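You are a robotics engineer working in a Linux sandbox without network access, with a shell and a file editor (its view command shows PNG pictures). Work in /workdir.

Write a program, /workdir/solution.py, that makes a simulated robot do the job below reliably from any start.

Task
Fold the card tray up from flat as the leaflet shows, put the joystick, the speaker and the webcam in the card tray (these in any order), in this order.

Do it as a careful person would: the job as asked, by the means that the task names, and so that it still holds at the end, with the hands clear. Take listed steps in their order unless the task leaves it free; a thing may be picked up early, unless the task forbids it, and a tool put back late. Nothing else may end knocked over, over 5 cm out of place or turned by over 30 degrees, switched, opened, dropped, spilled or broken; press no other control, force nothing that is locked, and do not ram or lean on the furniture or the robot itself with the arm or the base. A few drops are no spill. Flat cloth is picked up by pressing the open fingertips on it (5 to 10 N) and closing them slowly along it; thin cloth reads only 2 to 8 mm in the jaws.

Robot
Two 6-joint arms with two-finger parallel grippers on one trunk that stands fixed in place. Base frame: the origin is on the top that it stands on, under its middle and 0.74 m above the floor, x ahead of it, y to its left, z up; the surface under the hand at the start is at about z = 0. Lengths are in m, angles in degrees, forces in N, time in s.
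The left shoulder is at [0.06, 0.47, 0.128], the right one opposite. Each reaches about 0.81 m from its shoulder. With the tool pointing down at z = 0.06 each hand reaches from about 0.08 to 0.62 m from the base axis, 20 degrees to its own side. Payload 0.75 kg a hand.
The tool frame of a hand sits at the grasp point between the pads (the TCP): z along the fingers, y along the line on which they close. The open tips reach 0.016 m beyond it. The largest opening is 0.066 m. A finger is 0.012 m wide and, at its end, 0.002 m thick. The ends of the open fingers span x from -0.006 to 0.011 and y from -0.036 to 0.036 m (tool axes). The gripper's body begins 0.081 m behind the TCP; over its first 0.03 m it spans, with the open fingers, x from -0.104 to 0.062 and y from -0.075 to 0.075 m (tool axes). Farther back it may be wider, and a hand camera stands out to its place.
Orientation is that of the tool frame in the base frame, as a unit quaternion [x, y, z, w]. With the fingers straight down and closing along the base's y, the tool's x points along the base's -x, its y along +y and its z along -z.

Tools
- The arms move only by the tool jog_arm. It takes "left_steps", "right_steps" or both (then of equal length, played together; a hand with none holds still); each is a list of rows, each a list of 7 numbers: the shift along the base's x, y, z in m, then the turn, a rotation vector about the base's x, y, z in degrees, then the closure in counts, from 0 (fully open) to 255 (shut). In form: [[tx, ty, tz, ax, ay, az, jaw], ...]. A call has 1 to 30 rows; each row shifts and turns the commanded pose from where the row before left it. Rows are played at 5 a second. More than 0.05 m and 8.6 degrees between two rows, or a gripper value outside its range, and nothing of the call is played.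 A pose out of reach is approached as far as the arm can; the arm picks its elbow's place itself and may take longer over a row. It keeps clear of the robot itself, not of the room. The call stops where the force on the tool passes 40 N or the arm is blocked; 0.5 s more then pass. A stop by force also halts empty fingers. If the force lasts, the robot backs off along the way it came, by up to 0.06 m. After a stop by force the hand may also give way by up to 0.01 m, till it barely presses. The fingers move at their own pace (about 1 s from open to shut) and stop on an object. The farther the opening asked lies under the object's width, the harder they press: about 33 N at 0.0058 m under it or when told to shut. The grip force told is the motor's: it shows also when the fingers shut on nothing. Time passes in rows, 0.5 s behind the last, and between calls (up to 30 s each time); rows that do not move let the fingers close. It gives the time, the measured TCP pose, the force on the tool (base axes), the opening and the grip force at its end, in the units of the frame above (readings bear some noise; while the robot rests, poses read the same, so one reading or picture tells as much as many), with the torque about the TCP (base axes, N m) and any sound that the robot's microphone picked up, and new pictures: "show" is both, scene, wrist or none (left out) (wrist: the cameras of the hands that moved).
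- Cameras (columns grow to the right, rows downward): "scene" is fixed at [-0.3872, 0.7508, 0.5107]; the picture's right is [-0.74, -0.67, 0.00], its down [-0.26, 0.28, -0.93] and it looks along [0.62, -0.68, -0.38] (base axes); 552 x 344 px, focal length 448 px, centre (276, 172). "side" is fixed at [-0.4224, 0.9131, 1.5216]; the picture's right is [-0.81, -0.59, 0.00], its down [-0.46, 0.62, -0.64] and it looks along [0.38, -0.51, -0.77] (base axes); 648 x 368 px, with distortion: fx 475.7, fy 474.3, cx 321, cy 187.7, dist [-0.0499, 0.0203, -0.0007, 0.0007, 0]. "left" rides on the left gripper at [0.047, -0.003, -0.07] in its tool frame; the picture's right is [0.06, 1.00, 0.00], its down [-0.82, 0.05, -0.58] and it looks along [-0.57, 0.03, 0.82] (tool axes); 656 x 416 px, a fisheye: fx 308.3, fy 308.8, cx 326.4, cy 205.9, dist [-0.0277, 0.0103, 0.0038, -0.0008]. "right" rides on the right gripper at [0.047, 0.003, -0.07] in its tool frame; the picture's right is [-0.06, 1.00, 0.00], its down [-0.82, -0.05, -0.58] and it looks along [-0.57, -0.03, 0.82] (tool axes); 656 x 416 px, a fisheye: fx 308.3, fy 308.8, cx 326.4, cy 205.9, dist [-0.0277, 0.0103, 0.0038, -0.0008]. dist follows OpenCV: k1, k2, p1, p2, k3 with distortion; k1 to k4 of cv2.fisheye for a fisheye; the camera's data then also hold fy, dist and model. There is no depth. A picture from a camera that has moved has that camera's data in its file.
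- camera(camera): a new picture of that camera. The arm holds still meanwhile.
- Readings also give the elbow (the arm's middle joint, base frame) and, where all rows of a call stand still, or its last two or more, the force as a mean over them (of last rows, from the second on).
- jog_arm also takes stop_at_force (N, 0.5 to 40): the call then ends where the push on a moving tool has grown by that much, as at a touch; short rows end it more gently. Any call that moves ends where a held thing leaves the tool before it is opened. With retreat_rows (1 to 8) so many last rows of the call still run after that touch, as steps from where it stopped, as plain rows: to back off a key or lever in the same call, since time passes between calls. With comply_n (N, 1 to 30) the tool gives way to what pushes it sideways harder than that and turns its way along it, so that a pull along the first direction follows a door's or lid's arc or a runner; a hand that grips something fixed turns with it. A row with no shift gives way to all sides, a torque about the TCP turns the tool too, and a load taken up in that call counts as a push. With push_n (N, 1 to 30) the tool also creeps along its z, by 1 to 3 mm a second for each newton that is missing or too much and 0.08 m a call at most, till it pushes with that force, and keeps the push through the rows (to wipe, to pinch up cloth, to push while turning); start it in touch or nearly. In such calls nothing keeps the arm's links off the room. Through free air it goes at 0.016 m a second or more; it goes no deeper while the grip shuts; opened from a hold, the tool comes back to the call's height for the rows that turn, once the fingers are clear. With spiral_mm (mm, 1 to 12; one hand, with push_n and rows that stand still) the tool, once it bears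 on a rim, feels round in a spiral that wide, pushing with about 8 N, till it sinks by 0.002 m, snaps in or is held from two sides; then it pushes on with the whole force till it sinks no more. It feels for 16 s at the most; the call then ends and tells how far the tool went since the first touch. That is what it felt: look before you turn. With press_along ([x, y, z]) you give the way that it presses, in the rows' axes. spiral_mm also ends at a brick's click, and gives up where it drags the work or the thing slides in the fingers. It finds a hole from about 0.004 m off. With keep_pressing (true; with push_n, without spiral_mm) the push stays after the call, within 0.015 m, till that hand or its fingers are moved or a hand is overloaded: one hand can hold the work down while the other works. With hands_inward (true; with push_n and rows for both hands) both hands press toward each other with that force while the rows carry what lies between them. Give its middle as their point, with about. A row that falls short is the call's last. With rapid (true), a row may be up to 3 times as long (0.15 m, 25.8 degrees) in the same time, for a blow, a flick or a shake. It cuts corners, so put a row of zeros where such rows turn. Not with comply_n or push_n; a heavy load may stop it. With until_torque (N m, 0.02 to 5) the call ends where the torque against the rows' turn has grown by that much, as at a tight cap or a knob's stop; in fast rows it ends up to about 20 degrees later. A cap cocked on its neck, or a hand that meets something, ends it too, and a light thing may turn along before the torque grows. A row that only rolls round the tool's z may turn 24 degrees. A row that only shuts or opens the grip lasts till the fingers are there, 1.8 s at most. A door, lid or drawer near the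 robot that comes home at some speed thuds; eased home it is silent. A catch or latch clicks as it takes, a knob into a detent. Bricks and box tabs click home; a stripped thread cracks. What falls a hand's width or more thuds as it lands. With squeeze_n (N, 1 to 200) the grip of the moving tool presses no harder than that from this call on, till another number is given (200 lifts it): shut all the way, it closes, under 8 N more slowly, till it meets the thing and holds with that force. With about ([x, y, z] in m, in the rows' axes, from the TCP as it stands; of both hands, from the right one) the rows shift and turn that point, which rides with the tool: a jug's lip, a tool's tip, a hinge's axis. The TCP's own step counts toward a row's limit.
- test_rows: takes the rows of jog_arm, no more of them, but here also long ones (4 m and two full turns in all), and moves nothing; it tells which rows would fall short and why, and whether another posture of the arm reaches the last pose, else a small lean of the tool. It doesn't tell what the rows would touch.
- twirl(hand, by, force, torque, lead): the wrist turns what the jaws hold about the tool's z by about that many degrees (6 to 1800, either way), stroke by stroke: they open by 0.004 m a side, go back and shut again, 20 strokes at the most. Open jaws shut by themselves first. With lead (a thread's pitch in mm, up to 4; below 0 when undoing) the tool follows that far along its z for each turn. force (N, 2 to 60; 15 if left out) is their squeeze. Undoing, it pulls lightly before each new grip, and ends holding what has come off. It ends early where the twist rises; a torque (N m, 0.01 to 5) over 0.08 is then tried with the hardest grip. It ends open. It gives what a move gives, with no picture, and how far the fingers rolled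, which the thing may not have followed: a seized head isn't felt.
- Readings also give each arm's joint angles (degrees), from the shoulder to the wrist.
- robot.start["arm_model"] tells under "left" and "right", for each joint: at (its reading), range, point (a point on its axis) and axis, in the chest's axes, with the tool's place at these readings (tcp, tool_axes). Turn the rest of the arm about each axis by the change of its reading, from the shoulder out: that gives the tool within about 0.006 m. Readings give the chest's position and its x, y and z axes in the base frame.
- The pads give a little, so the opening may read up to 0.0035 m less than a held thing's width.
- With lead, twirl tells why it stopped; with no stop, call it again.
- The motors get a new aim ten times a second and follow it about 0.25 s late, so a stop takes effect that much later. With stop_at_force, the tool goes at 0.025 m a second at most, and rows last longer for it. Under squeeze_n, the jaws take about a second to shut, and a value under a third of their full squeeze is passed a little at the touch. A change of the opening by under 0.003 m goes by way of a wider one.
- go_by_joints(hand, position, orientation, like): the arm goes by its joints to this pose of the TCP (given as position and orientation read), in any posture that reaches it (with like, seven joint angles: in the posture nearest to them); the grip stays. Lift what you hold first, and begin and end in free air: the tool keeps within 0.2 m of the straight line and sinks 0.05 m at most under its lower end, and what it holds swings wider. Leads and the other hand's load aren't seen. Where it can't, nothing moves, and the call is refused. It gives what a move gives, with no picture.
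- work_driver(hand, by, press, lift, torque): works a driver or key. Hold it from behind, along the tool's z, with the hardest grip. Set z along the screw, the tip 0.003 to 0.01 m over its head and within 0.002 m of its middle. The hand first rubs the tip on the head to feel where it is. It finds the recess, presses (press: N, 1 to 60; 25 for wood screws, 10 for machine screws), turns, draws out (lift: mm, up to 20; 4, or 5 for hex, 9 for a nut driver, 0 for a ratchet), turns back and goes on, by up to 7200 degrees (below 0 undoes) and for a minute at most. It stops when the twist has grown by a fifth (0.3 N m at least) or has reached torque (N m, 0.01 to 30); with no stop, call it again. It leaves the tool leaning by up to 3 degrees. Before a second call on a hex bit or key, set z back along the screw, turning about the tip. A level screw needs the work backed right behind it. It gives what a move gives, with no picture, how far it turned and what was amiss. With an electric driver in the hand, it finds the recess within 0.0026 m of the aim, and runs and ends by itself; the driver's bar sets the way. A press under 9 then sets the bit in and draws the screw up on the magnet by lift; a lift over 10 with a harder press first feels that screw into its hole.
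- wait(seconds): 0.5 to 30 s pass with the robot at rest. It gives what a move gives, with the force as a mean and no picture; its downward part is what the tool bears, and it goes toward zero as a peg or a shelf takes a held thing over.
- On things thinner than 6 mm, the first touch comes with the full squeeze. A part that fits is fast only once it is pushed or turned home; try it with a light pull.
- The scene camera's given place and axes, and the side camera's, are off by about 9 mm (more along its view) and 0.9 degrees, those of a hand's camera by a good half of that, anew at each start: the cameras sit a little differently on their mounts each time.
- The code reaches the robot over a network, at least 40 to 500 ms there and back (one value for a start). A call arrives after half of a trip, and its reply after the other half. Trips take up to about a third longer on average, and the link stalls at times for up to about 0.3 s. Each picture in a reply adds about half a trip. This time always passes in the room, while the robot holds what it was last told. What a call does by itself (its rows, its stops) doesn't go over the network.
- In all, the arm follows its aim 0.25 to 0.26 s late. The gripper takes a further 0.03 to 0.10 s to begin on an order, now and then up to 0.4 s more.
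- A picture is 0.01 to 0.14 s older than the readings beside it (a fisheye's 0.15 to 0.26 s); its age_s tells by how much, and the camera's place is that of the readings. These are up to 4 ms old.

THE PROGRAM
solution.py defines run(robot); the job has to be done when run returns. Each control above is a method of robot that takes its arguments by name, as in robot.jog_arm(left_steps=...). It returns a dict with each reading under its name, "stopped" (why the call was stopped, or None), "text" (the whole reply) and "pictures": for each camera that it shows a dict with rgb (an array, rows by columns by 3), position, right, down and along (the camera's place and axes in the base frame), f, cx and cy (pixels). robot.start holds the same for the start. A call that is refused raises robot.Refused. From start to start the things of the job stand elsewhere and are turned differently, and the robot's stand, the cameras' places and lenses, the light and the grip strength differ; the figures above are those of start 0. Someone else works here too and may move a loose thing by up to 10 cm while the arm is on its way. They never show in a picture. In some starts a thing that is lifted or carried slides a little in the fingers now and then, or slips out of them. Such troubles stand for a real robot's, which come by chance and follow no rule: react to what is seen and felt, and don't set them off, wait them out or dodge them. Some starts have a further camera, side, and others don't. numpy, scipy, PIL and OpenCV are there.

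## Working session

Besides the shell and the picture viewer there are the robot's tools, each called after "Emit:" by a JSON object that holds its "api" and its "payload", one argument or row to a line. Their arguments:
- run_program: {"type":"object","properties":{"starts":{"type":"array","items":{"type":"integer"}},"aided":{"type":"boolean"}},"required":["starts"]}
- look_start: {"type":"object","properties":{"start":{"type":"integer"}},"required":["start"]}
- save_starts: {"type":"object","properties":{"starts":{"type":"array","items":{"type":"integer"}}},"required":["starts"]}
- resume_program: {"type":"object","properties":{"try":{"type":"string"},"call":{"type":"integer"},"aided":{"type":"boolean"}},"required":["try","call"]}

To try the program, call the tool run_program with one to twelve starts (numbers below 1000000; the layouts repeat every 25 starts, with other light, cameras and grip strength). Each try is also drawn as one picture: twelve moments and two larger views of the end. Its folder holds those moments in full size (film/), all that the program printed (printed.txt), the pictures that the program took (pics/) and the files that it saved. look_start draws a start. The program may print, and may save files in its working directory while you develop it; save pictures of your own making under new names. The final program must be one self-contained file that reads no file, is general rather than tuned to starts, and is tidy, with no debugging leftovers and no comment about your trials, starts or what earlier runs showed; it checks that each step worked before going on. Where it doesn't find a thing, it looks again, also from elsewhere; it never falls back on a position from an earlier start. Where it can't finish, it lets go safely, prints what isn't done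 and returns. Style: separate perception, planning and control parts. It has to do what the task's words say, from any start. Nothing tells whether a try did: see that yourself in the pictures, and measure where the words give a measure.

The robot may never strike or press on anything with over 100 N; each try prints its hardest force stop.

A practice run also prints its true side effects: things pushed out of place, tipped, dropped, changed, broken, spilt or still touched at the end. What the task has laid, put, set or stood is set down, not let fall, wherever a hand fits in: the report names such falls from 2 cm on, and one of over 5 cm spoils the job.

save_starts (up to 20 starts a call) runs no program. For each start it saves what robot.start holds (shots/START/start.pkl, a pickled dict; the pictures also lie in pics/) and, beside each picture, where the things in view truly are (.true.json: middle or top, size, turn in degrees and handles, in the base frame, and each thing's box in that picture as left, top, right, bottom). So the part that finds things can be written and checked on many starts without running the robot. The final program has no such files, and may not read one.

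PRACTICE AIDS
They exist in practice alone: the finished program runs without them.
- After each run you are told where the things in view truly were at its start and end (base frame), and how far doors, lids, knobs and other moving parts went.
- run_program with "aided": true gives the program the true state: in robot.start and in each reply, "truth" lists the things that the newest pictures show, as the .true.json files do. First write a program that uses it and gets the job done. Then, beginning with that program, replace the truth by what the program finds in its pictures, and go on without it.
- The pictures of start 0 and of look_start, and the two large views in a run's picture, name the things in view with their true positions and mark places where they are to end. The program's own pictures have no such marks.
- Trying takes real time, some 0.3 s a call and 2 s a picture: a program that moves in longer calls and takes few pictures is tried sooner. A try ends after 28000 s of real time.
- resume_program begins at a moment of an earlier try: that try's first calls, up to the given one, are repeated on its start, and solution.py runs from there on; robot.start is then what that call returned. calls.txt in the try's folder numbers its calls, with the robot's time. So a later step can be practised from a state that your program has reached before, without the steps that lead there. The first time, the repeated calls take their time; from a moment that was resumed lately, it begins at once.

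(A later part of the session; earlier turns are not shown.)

```bash
cd /workdir; cat dev/lib.py dev/r.py dev/lg.py dev/clear.py; ls runs | tail -30; ls runs/038_start0 | head -80; cat tmp/stage.py
```

```text
import sys,os,pickle,glob,json,time
_s=''.join(open('/workdir/src/%s.py'%n).read() for n in 'a_base b_card b2_arm c_picture d_fit d2_read d3_scene f_plan e_rig'.split() if os.path.exists('/workdir/src/%s.py'%n))
exec(compile(_s,'/workdir/tmp/all.py','exec')); open('/workdir/tmp/all.py','w').write(_s)
np.set_printoptions(precision=1,suppress=True,linewidth=200)
def tname(c):
    return 'card tray '+(c+' wall' if c in('front','back') or c.endswith(('outer','inner')) else c.replace('top','wall top') if c.endswith('top') else c+' ear')
def load(run,n):
    d=pickle.load(open(glob.glob('/workdir/runs/%s/v%03d.pkl'%(run,n))[0],'rb'))
    v=View(Picture(d['pic']),d['camera'],d['hand'],d['joints'],d['opening']); T=d['truth']; v.truth=T; v.fresh=d['fresh']; v.raw=np.array(d['pic']['rgb']); v.d=d
    c=T.get('card tray')
    if c:
        yaw=np.radians(c['yaw']+90); i=T.get('card tray inside')
        p=np.array(c['centre'][:2])+0.004*np.array([np.cos(yaw),np.sin(yaw)])
        v.card=Card(np.r_[p,yaw],np.array([T.get(tname(k),{}).get('now',0.0) for k in CREASES],float))
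    return v
def draw(v,card,camera=None,im=None,col=(255,0,0),s=1):
    im=cv2.resize(v.raw,None,fx=s,fy=s,interpolation=cv2.INTER_CUBIC) if im is None else im; P=panel_poses(card.angles); C=inverse(v.camera if camera is None else camera)
    for p in PANELS: cv2.polylines(im,[np.int32(((v.picture.project(apply(C@card.frame@P[p.name],p.rim))+.5)*s-.5)*8)],True,col,1,cv2.LINE_AA,shift=3)
    return im
def save(name,ims,cols=2):
    ims=list(ims); ims+=[ims[0]*0]*(-len(ims)%cols)
    cv2.imwrite('/workdir/tmp/%s.png'%name,np.vstack([np.hstack(ims[i:i+cols]) for i in range(0,len(ims),cols)])[...,::-1])
def resumed(robot,run,place,anchor=True):
    import glob,types
    st=pickle.load(open('/workdir/shots/%d/start.pkl'%(int(run.split('start')[-1])%25),'rb'))
    rig=Rig(types.SimpleNamespace(start=st)); rig.robot=robot; rig.take(robot.start)
    for f in sorted(glob.glob('/workdir/runs/%s/v*.pkl'%run))[10:14]:
        d=pickle.load(open(f,'rb')); a=rig.arms[d['hand']]; a.offsets=d['offsets']; a.mount=d['mount']
    for a in rig.arms.values(): a.command=a.read_pose; a.aim=a.tool; a.opening=min(a.width,0.066)
    rig.move({h:[Step(pose(a.aim[:3,:3],a.aim[:3,3]+Z*0.03))] for h,a in rig.arms.items()})
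    for h,a in rig.arms.items(): rig.anchor(h,a.read_pose)
    card=Card(np.array(place)*[1e-3,1e-3,1/57.3])
    j=Folder(rig,card,Room({h:a.shoulder for h,a in rig.arms.items()},planar(0.5,0,0),card)); j.inspect()
    return j
def exact(j,end,tag):
    o,t,i=(tangle(end+' '+p) for p in('outer','top','inner')); a=j.rig.arms[end]
    tip=direction(o)*46.9+direction(o+t)*4.7+direction(o+t+i)*47.4+(0,.75)
    print(tag,'%.1f %.1f %.1f tab u %.2f z %.2f'%(o,t,i,*tip),'w %.1f g %.0f'%(a.width*1e3,a.grip),'F',a.wrench[:3].round(),'finger',end_section(j.card,end).tip(a,INNER),'ears %.0f %.0f'%(tangle(end+' front'),tangle(end+' back')))
import sys,re,glob
# compact, bounded view of run logs
for d in sorted(glob.glob('/workdir/runs/%s*'%sys.argv[1])):
    out=[]
    for l in open(d+'/log.txt'):
        l=l.rstrip()
        if l.startswith('    ->'):
            l=re.sub(r'^    -> \[[^]]*\]','>',l); l=re.sub(r' t0\)',')',l).replace('~','=')
            if out: out[-1]+=' '+l; continue
        out.append(re.sub(r' call \d+','',l))
    pat=sys.argv[2] if len(sys.argv)>2 else '.'
    print('==',d.split('/')[-1]); last={}
    n=0
    for l in out:
        def keep(m):
            k,v=m.group(1),int(m.group(2))
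            if k in last and abs(last[k]-v)<2: return ''
            last[k]=v; return m.group(0)
        l=re.sub(r' ([a-z]{1,2})=(-?\d+)',keep,l)
        if re.search(pat,l) and n<int(sys.argv[3] if len(sys.argv)>3 else 45): print(re.sub(' +',' ',l)[:170]); n+=1
import sys; sys.path.insert(0,'/workdir')
from solution import *
from scipy.spatial import cKDTree
from builtins import print
def box(x0,x1,y0,y1,z0,z1,s=6):
    g=np.meshgrid(*[np.linspace(a,b,max(2,int(abs(b-a)/s)+1)) for a,b in((x0,x1),(y0,y1),(z0,z1))]); return np.stack(g,-1).reshape(-1,3)
def cloud(w,fingers=True):
    P=[box(-22,22,-77,77,-102,-78),box(22,62,-35,35,-102,-80),box(-40,15,-27,27,-135,-100),box(-36,26,-33,33,-225,-135),box(-108,-55,-27,27,-135,-92),box(-55,-40,-20,20,-135,-100)]
    if fingers:
      for h in np.arange(0,94,4.):
        hw=min(25,5+h*.3); t=min(24,2+h*.33); c=3.5*max(0,1-h/50)
        for s in(-1,1): P.append(box(c-hw,c+hw,s*w/2,s*(w/2+t),15.6-h,15.6-h,4))
    return np.vstack(P)*MM
def gap(T1,w1,T2,w2): return cKDTree(apply(T1,cloud(w1))).query(apply(T2,cloud(w2)))[0].min()*1e3
if __name__=='__main__':
    H=lambda x,y,t:tool_at(np.array([x,y,1.5])*MM,hand_axes('right',t),TIP+X*TIP_HALF_WIDTH)
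    for yw,tw,yh,th in((70,5,-65,30),(62,12,-70,28),(35,30,-35,42),(40,32,-40,42),(45,30,-45,38)):
        print('wall',yw,tw,yh,th,[round(gap(tool_at(np.array([x,yw,z])*MM,hand_axes('left',tw),fingertip(1,.04)+X*.005),40,H(-14,yh,th),36)) for x,z in((110,4),(66,35),(37,21))])
    for tw,yh,th in((15,-40,24),(35,-40,24),(35,-45,24),(40,-40,25)):
        print('ear',tw,yh,th,[round(gap(tool_at(np.array([x,y,z])*MM,hand_axes('left',tw)),0,H(0,yh,th),50)) for x,y,z in((24,100,25),(35,60,25),(42,55,25))])
    for lean,yh,th in((25,-40,24),(30,-40,24)):
        print('flap',lean,yh,th,[round(gap(tool_at(np.array([0,y,z])*MM,turn(X,-lean)@tool_axes(-Z,Y)),0,H(0,yh,th),50)) for y,z in((96,85),(70,75),(58,48),(62,35))])
026_start12
027_start0
027_start15
027_start6
028_start12
029_start12
030_start12
031_start12
032_start12
033_start0
033_start12
033_start7
034_start0
034_start12
034_start7
035_start12
036_start0
036_start12
036_start22
036_start7
037_start0
037_start12
037_start22
037_start7
038_start0
038_start1
038_start11
038_start12
038_start17
038_start7
calls.txt
film
film.png
log.txt
moves.txt
pics
printed.txt
solution.py
v001.pkl
v002.pkl
v003.pkl
v004.pkl
v005.pkl
v006.pkl
v007.pkl
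v008.pkl
v009.pkl
v010.pkl
v011.pkl
v012.pkl
v013.pkl
v014.pkl
v015.pkl
v016.pkl
v017.pkl
v018.pkl
v019.pkl
v020.pkl
v021.pkl
v022.pkl
v023.pkl
v024.pkl
v025.pkl
v026.pkl
v027.pkl
v028.pkl
v029.pkl
v030.pkl
v031.pkl
v032.pkl
v033.pkl
v034.pkl
v035.pkl
v036.pkl
v037.pkl
v038.pkl
v039.pkl
v040.pkl
v041.pkl
v042.pkl
v043.pkl
v044.pkl
v045.pkl
v046.pkl
v047.pkl
v048.pkl
v049.pkl
v050.pkl
v051.pkl
v052.pkl
v053.pkl
v054.pkl
v055.pkl
v056.pkl
v057.pkl
v058.pkl
v059.pkl
v060.pkl
v061.pkl
v062.pkl
v063.pkl
v064.pkl
v065.pkl
v066.pkl
v067.pkl
v068.pkl
v069.pkl
v070.pkl
v071.pkl
v072.pkl
import sys,json,glob; sys.path.insert(0,'/workdir')
exec(''.join(open('/workdir/src/%s.py'%n).read() for n in 'a_base b_card b2_arm c_picture d_fit e_rig f_plan'.split()))
L={}
for s in range(25):
    T={}
    for f in glob.glob('/workdir/shots/%d/pics/*.true.json'%s):
        d=json.load(open(f))
        for t in (d if isinstance(d,list) else d.get('things',d)): T[t['name']]=t
    c=T['card tray']; l=T.get('folding leaflet')
    if not l: continue
    ly=np.radians(l['yaw']+90); foot=np.array(l['centre'][:2])-np.array([np.cos(ly),np.sin(ly)])*0.0965
    card=Card(np.array([c['centre'][0]+.004,c['centre'][1],np.radians(c['yaw']+90)]))
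    room=Room({h:np.array([.06,SIGN[h]*.47,.128]) for h in HANDS},planar(*foot,ly),card); o='%2d'%s
    for f,a,after in ((wall_extremes,'back',{'back':85,'left back':-10,'right back':-10}),(wall_extremes,'front',{'front':85,'left front':-10,'right front':-10}),(pinch_extremes,'right',{'right inner':12}),(pinch_extremes,'left',{'left inner':12}),(ear_extremes,'left',{'left back':85,'left front':85}),(ear_extremes,'right',{'right back':85,'right front':85}),(flap_extremes,'right',{'right outer':90,'right top':90,'right inner':90}),(flap_extremes,'left',{'left outer':90,'left top':90,'left inner':90}),(packing_extremes,'right',{})):
        st=f(card,a); p=room.better_place(card,st)
        if p is not None: card=Card(p,card.angles); o+='|%3.0f %3.0f %3.0f'%(*(p*[1e3,1e3,57.3]),)
        else: o+='|'+' '*11
        o+=' m%2.0f'%(room.margins([card.place],card,f(card,a))[0]*1e3); card=card.bent(after)
    print(o)
```

```bash
cd /workdir; python3 dev/lg.py 038 '.' 400 | cut -c1-170 | head -210; nproc
```

```text
== 038_start0
> (133 41 1 y-4)
36 raise_wall back 0 v17 > (135 44 1 y-7) b=2
64 raise_wall back 1 v21 > (135 47 1 y-7) b=14
94 fold_wall back 0 v25 > (135 48 1 y-7) b=86 lb=-8 rb=-8
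121 slide [210. 140. 0.] v28 > (220 144 1 y1)
135 raise_wall front 0 v30 > (226 143 1 y1) f=16
165 fold_wall front 0 v34 > (226 142 1 y1) f=88 lf=-13 rf=-13
192 slide [215. 110. 0.] v37 > (225 115 1 y0)
205 raise_flap right 0 v39 > (225 114 1 y0) ri=18
230 raise_flap left 0 v42 > (226 115 1 y0) li=18
253 fold_ears left 0 v45 > (226 114 1 y0) f=79 b=72 lf=84 lb=82
291 slide [190. 100. 0.] v48 > (201 103 1 y1) b=87
304 fold_ears right 0 v50 > (201 104 1 y1) f=74 b=76 rf=83 rb=83
341 stand_flap right 0 v53 > (201 105 1 y1) ro=43 ri=20
367 crease_flap right 0 v56 > (202 107 1 y0) ro=33 rt=48 ri=10
396 tuck_flap right 0 v59
 8 88.2 62.8 32.5 tab u -49.95 z 47.01 w 49.0 g 1 F [-1. -7. 3.] finger [-42.7 50.5] ears 103 102
 2 87.9 93.9 33.1 tab u -41.85 z 20.35 w 41.5 g 0 F [ -1. -10. 1.] finger [-35.3 26. ] ears 89 89
 2 89.0 100.5 58.5 tab u -21.57 z 2.92 w 21.1 g 0 F [ -2. -10. 1.] finger [-17.9 12.4] ears 90 90
 1 89.8 74.2 106.2 tab u -4.19 z 1.55 w 5.1 g 33 F [ 3. 11. -1.] finger [-5.2 12.8] ears 90 90
 >> heard: click, click
 1 90.0 88.2 92.4 tab u -4.20 z 0.40 w 5.8 g 14 F [-1. 4. 21.] finger [-5.1 9.5] ears 90 90
 2 89.4 88.0 92.1 tab u -4.62 z 0.46 w 40.2 g 0 F [ -3. -10. 0.] finger [-24.1 8.9] ears 90 90
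 1 89.4 88.0 92.1 tab u -4.62 z 0.46 w 40.2 g 0 F [ 1. 1. -5.] finger [-23.5 113.3] ears 90 90
 1 89.4 88.0 92.1 tab u -4.62 z 0.46 w 50.4 g 0 F [2. 4. 2.] finger [-6.3 89.9] ears 90 90
 3 89.5 92.6 87.9 tab u -4.29 z 0.08 w 50.1 g 0 F [ 1. -3. 28.] finger [-5. 50.1] ears 90 90 > (201 103 1 y0) f=86 b=86 rf=90 rb=90 ro=89 rt=91 ri=88
435 stand_flap left 0 v63
 4 89.4 91.3 87.9 tab u -5.37 z 0.20 w 49.9 g 0 F [-1. -1. 22.] finger [-59.3 6.1] ears 90 90 > (201 103 1 y0) lo=43 li=21
461 crease_flap left 0 v66 > (200 101 1 y-1) lo=37 lt=45 li=11
489 tuck_flap left 0 v69
 4 89.4 91.2 87.9 tab u -5.45 z 0.21 w 50.1 g 0 F [ 2. 5. 22.] finger [-61.4 6.3] ears 90 90
 8 87.8 70.5 24.9 tab u -49.89 z 46.71 w 48.8 g 0 F [-3. 6. 1.] finger [-40.5 49.1] ears 89 89
 2 84.1 68.4 59.7 tab u -39.46 z 24.31 w 41.9 g 0 F [-0. 5. 2.] finger [-37.4 29.8] ears 89 90
 2 88.8 93.2 65.2 tab u -22.08 z 3.78 w 21.3 g 1 F [-2. 6. 1.] finger [-18. 13.6] ears 90 90
 1 89.7 73.9 106.5 tab u -4.18 z 1.58 w 5.4 g 33 F [ 2. -7. -1.] finger [-4.2 13.8] ears 90 90
 >> heard: click, click
 1 90.0 88.8 91.8 tab u -4.20 z 0.35 w 5.8 g 15 F [ 1. -3. 22.] finger [-4.5 10.6] ears 90 90
 2 89.4 87.3 91.8 tab u -5.44 z 0.53 w 40.2 g 0 F [-3. 5. 1.] finger [-24.5 10.5] ears 90 90
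 1 89.4 87.3 91.8 tab u -5.44 z 0.53 w 40.2 g 0 F [ 1. -0. -5.] finger [-26. 112.3] ears 90 90
 1 89.4 87.3 91.8 tab u -5.44 z 0.53 w 50.3 g 0 F [ 1. -2. 3.] finger [-5.3 94.6] ears 90 90
 3 90.4 88.7 91.8 tab u -4.28 z 0.33 w 50.2 g 0 F [-4. 2. 26.] finger [-4. 49.8] ears 90 90 > (200 102 1 y-1) lf=90 lb=90 lo=89 lt=88 li=91
folded 527.4 {'left', 'right'}
527 slide [170. 20. 0.] v73
 2 89.4 87.7 91.4 tab u -5.44 z 0.50 w 44.0 g 0 F [-0. -1. 3.] finger [-74.3 31. ] ears 90 90
 1 89.4 87.7 91.5 tab u -5.36 z 0.50 w 0.7 g 33 F [-1. 1. 3.] finger [-73.8 29.1] ears 90 90
 1 89.4 87.6 91.5 tab u -5.44 z 0.51 w 30.0 g 0 F [-2. 4. 2.] finger [-154.5 31.3] ears 90 90 > (183 20 1 y1) b=88
packing: a pose is out of reach > (183 20 1 y1)
packing: a pose is out of reach > (183 20 1 y1)
packing: a pose is out of reach > (183 20 1 y1)
packing: a pose is out of reach > (183 20 1 y1)
packing: a pose is out of reach > (183 20 1 y1)
packing: a pose is out of reach > (183 20 1 y1)
packing: a pose is out of reach > (183 20 1 y1)
packing: a pose is out of reach > (183 20 1 y1)
packing: a pose is out of reach > (183 20 1 y1)
packing: a pose is out of reach > (183 20 1 y1)
line 1620, in run line 1693, in run line 1529, in pack <run_path>.Failure: not all of the parts are in the tray [] (183 20 1 y1 t0) f~86 b~88
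== 038_start1
> (155 28 1 y14)
43 raise_wall back 0 v17
raise_wall back: right hand out of reach, approached as far as the arm can: row 11 (row 11: the arm can't take that pose from this posture; short by 0.003 m and 2.0 degre
83 raise_wall back 1 v21
raise_wall back: right hand out of reach, approached as far as the arm can: row 11 (row 11: the arm can't take that pose from this posture; short by 0.004 m and 2.0 degre
123 fold_wall back 0 v25
fold_wall back: left hand out of reach, approached as far as the arm can: row 11 (row 11: the arm can't take that pose from this posture; short by 0.006 m and 0.0 degrees
143 fold_wall back 1 v28
fold_wall back: left hand out of reach, approached as far as the arm can: row 11 (row 11: the arm can't take that pose from this posture; short by 0.008 m and 1.0 degrees
164 slide [145. 30. 7.1] v31 > (140 35 1 y8)
173 fold_wall back 2 v33
fold_wall back: left hand out of reach, approached as far as the arm can: row 11 (row 11: the arm can't take that pose from this posture; short by 0.014 m and 1.0 degrees
193 fold_wall back 3 v36
fold_wall back: left hand out of reach, approached as far as the arm can: row 11 (row 11: the arm can't take that pose from this posture; short by 0.014 m and 1.0 degrees
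FAILED could not fold the wall (back)
packing: a pose is out of reach > (140 35 1 y8)
packing: a pose is out of reach > (140 35 1 y8)
packing: a pose is out of reach > (140 35 1 y8)
packing: a pose is out of reach > (140 35 1 y8)
packing: a pose is out of reach > (140 35 1 y8)
packing: a pose is out of reach > (140 35 1 y8)
packing: a pose is out of reach > (140 35 1 y8)
packing: a pose is out of reach > (140 35 1 y8)
packing: a pose is out of reach > (140 35 1 y8)
packing: a pose is out of reach > (140 35 1 y8)
line 1620, in run line 1693, in run line 1529, in pack <run_path>.Failure: not all of the parts are in the tray [] (140 35 1 y8 t0) b~11
== 038_start11
> (161 107 1 y-3)
36 slide [140. 110. -3.5] v17 > (137 112 1 y-3)
44 raise_wall back 0 v19 > (135 113 1 y-6) b=2
73 raise_wall back 1 v23 > (133 112 1 y-7) b=14
101 fold_wall back 0 v27 > (132 113 1 y-7) b=86 lb=-4 rb=-4
128 slide [190. 150. -4.] v30 > (186 150 1 y-4)
141 raise_wall front 0 v32 > (186 150 1 y-4) f=18
170 fold_wall front 0 v36 > (186 149 1 y-4) f=89 lf=-13 rf=-13
197 slide [120. 130. 0.] v39 > (117 133 1 y1) rf=-3
211 raise_flap right 0 v41 > (117 134 1 y1) ri=19
235 raise_flap left 0 v44 > (118 135 1 y1) li=19
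259 slide [160. 100. 0.] v47 > (156 103 1 y0)
272 fold_ears left 0 v49 > (157 102 1 y-1) f=77 b=72 lf=84 lb=82
309 fold_ears right 0 v52
 >> stopped in row 20 (left hand): the force on the tool passed its limit at 40 N (the reading
fold_ears right: stopped in row 20 (left hand): the force on the tool passed its limit at 40 N (the readings are from after the stop); the commanded pose is now the measu
345 slide [170. 110. 0.] v55 > (164 107 1 y0) b=86
359 fold_ears right 1 v57 > (164 108 1 y0) b=74 lb=79 rb=84
382 slide [170. 130. 0.] v60 > (165 130 1 y0) b=86
396 stand_flap right 0 v62 > (164 131 1 y0) b=84 ro=43
421 crease_flap right 0 v65 > (166 135 1 y0) ro=36 rt=45 ri=14
448 tuck_flap right 0 v68
 8 85.9 62.7 35.0 tab u -47.96 z 47.00 w 49.4 g 1 F [ -1. -10. 2.] finger [-40.8 48.5] ears 99 89
 2 87.8 90.6 39.2 tab u -40.45 z 18.83 w 41.7 g 0 F [ -3. -11. 0.] finger [-34.8 24.7] ears 89 89
 2 89.0 100.5 58.1 tab u -21.88 z 3.04 w 20.6 g 0 F [ -2. -12. 2.] finger [-18.9 11.7] ears 90 90
 1 89.7 74.5 105.9 tab u -4.19 z 1.53 w 5.3 g 27 F [ 4. 14. -1.] finger [-3.6 12.4] ears 90 90
 >> heard: click, click
 1 90.0 88.8 91.8 tab u -4.20 z 0.35 w 5.5 g 14 F [-0. 6. 23.] finger [-3.7 10.1] ears 90 90
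 2 89.4 87.6 91.5 tab u -5.44 z 0.51 w 40.3 g 0 F [ -3. -13. 0.] finger [-23.3 9.1] ears 90 90
 1 89.4 87.6 91.5 tab u -5.44 z 0.51 w 40.3 g 0 F [ 0. -2. -4.] finger [-21.2 112.4] ears 90 90
 1 89.4 87.6 91.5 tab u -5.44 z 0.51 w 50.2 g 0 F [-1. -6. 0.] finger [-5.1 90.2] ears 90 90
 3 90.2 91.1 89.5 tab u -4.20 z 0.15 w 50.2 g 0 F [-1. 1. 28.] finger [-7. 49.3] ears 90 90 > (167 132 1 y0) f=86 b=86 rf=90 rb=90 ro=89 rt=90 ri=90
487 slide [185. 120. -2.] v72 > (180 116 1 y-2) b=88
500 stand_flap left 0 v74
 4 89.4 89.6 89.5 tab u -5.45 z 0.35 w 49.8 g 0 F [ 3. 8. 22.] finger [-58.8 4.1] ears 90 90 > (180 114 1 y-2) lf=84 lb=84 lo=44
526 crease_flap left 0 v77 > (181 111 1 y-2) lo=38 lt=43 li=14
553 tuck_flap left 0 v80
 4 89.4 89.6 89.5 tab u -5.45 z 0.35 w 49.9 g 0 F [-1. -0. 21.] finger [-59.8 4.1] ears 90 90
 8 84.0 68.8 30.5 tab u -46.60 z 46.81 w 49.0 g 0 F [-2. 6. 0.] finger [-40.3 48.1] ears 89 89
 2 84.3 70.9 55.7 tab u -40.28 z 25.05 w 41.2 g 0 F [-2. 6. 1.] finger [-36.6 29.9] ears 91 89
 2 88.6 89.5 68.6 tab u -22.30 z 4.26 w 20.7 g 0 F [-2. 5. 1.] finger [-19. 14.5] ears 90 90
 1 89.7 74.5 105.9 tab u -4.19 z 1.53 w 5.3 g 27 F [ 3. -6. -1.] finger [-5. 14.2] ears 90 90
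 >> heard: click, click
 1 90.0 87.9 92.7 tab u -4.20 z 0.42 w 5.9 g 14 F [ 0. -3. 24.] finger [-5.5 10.9] ears 90 90
 2 89.4 86.5 92.6 tab u -5.44 z 0.60 w 40.5 g 0 F [-1. 6. 0.] finger [-22.9 8.8] ears 90 90
 1 89.4 86.5 92.6 tab u -5.44 z 0.60 w 40.5 g 0 F [ 0. 2. -4.] finger [-23.4 112.9] ears 90 90
 1 89.4 86.5 92.6 tab u -5.44 z 0.60 w 50.4 g 0 F [1. 0. 2.] finger [-4.9 93. ] ears 90 90
 3 89.7 90.9 89.6 tab u -4.29 z 0.20 w 50.3 g 0 F [-0. 1. 26.] finger [-4.1 48.7] ears 90 90 > (182 112 1 y-2) b=86 lf=90 lb=90 lo=89 lt=90 li=90
folded 590.5 {'left', 'right'}
590 slide [170. 20. 0.] v84
 2 89.4 89.6 89.5 tab u -5.45 z 0.35 w 44.1 g 0 F [-0. -2. 3.] finger [-74.5 28.4] ears 90 90
 1 89.4 89.6 89.5 tab u -5.45 z 0.35 w 1.2 g 14 F [0. 0. 3.] finger [-73.2 27.2] ears 90 90
 1 89.4 89.6 89.5 tab u -5.45 z 0.35 w 30.4 g 0 F [-4. 5. 1.] finger [-166. 30.2] ears 90 90 > (164 19 1 y0)
packing: a pose is out of reach > (164 19 1 y0)
packing: a pose is out of reach > (164 19 1 y0)
packing: a pose is out of reach > (164 19 1 y0)
packing: a pose is out of reach > (164 19 1 y0)
packing: a pose is out of reach > (164 19 1 y0)
packing: a pose is out of reach > (164 19 1 y0)
packing: a pose is out of reach > (164 19 1 y0)
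packing: a pose is out of reach > (164 19 1 y0)
packing: a pose is out of reach > (164 19 1 y0)
packing: a pose is out of reach > (164 19 1 y0)
line 1620, in run line 1693, in run line 1529, in pack <run_path>.Failure: not all of the parts are in the tray [] (164 19 1 y0 t0) f~87 b~87
== 038_start12
> (182 60 1 y3)
39 raise_wall back 0 v17 > (179 59 1 y2)
70 raise_wall back 1 v21 > (176 60 1 y1) b=3
101 raise_wall back 2 v25 > (173 61 1 y-2) b=11
132 fold_wall back 0 v29 > (172 62 1 y-2) b=84
161 slide [220. 80. 0.] v32 > (217 81 1 y0)
177 raise_wall front 0 v34 > (220 77 1 y1) f=17
209 fold_wall front 0 v38 > (220 75 1 y1) f=88 lf=-11 rf=-11
238 raise_flap right 0 v41 > (222 78 1 y1) ri=18
264 raise_flap left 0 v44 > (222 79 1 y1) li=20
290 fold_ears left 0 v47 > (224 77 1 y0) f=81 b=72 lf=82 lb=82
330 slide [210. 80. 0.] v50 > (206 80 1 y0) b=84
346 fold_ears right 0 v52
 >> stopped in row 21 (right hand): the force on the tool passed its limit at 40 N (the readin
fold_ears right: stopped in row 21 (right hand): the force on the tool passed its limit at 40 N (the readings are from after the stop); the commanded pose is now the meas
384 fold_ears right 1 v55 > (195 113 1 y-3) b=72 lb=80 rb=82
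409 stand_flap right 0 v58 > (195 114 1 y-3) ro=43
436 crease_flap right 0 v61 > (193 121 1 y-3) ro=34 rt=46 ri=13
462 tuck_flap right 0 v64
tuck_flap right: the inner wall did not go down > (196 158 1 y-3) f=83 b=83 ro=53 ri=32
494 tuck_flap right 1 v67
 >> stopped in row 4 (right hand): the held thing left the tool; the commanded pose is now the > (200 161 1 y-1) b=92 ro=48 rt=19 ri=22
535 tuck_flap right 2 v71
 2 87.8 68.3 58.4 tab u -41.56 z 22.67 w 41.5 g 1 F [ -3. -13. 1.] finger [-33.2 28.2] ears 89 89
 2 88.5 74.7 83.4 tab u -22.10 z 5.49 w 20.9 g 0 F [ -3. -15. 1.] finger [-16.8 14.4] ears 89 89
 1 89.7 72.2 108.1 tab u -4.22 z 1.71 w 5.4 g 18 F [ 5. 18. -2.] finger [-3.1 15. ] ears 90 90
 1 89.5 81.8 98.7 tab u -4.24 z 0.96 w 6.0 g 14 F [-1. 0. 20.] finger [-2.8 11.3] ears 90 90
 2 89.4 81.5 97.6 tab u -5.39 z 1.01 w 40.4 g 0 F [-2. -8. 1.] finger [-22.6 10.9] ears 90 90
 1 89.4 81.5 97.6 tab u -5.39 z 1.01 w 40.4 g 0 F [ -4. -19. -5.] finger [-21.6 116.5] ears 90 90
 1 89.4 81.5 97.6 tab u -5.39 z 1.01 w 50.1 g 0 F [2. 8. 2.] finger [-3. 90.4] ears 90 90
 >> heard: click, click
 3 90.5 89.3 89.8 tab u -5.44 z 0.27 w 50.4 g 0 F [ 1. 4. 27.] finger [-3.7 48.8] ears 91 91 > (200 159 1 y-1) f=85 b=85 rf=90 rb=90 ro=89 rt=89 ri=90
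576 stand_flap left 0 v75
 4 89.4 89.3 89.8 tab u -5.45 z 0.37 w 50.4 g 0 F [-1. -2. 18.] finger [-55.8 3.6] ears 90 90
stand_flap left: left hand out of reach, approached as far as the arm can: row 5 (row 5: the arm would meet the robot's body; short by 0.006 m and 0.0 degrees) > (199 157
601 stand_flap left 1 v78
 4 89.4 89.3 89.8 tab u -5.45 z 0.37 w 49.9 g 0 F [ 3. 10. 22.] finger [-59.8 3.5] ears 90 90
stand_flap left: left hand out of reach, approached as far as the arm can: row 5 (row 5: the arm would meet the robot's body; short by 0.004 m and 0.0 degrees) > (198 155
626 stand_flap left 2 v81
 4 89.4 89.3 89.8 tab u -5.45 z 0.37 w 49.7 g 0 F [ 4. 11. 22.] finger [-60.7 3.6] ears 90 90
stand_flap left: left hand out of reach, approached as far as the arm can: row 5 (row 5: the arm would meet the robot's body; short by 0.005 m and 0.0 degrees) > (196 154
650 stand_flap left 3 v84
 4 89.4 89.3 89.9 tab u -5.37 z 0.37 w 49.7 g 0 F [ 4. 9. 22.] finger [-59.5 3.8] ears 90 90
stand_flap left: left hand out of reach, approached as far as the arm can: row 5 (row 5: the arm would meet the robot's body; short by 0.003 m and 0.0 degrees) > (194 152
FAILED could not stand the flap (left)
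675 slide [170. 20. 0.] v87 > (164 19 1 y1) b=88
packing: a pose is out of reach > (164 19 1 y1)
packing: a pose is out of reach > (164 19 1 y1)
packing: a pose is out of reach > (164 19 1 y1)
packing: a pose is out of reach > (164 19 1 y1)
packing: a pose is out of reach > (164 19 1 y1)
packing: a pose is out of reach > (164 19 1 y1)
packing: a pose is out of reach > (164 19 1 y1)
packing: a pose is out of reach > (164 19 1 y1)
packing: a pose is out of reach > (164 19 1 y1)
packing: a pose is out of reach > (164 19 1 y1)
line 1620, in run line 1693, in run line 1529, in pack <run_path>.Failure: not all of the parts are in the tray [] (164 19 1 y1 t0) f~85 b~88
== 038_start17
> (129 107 1 y2)
2
```

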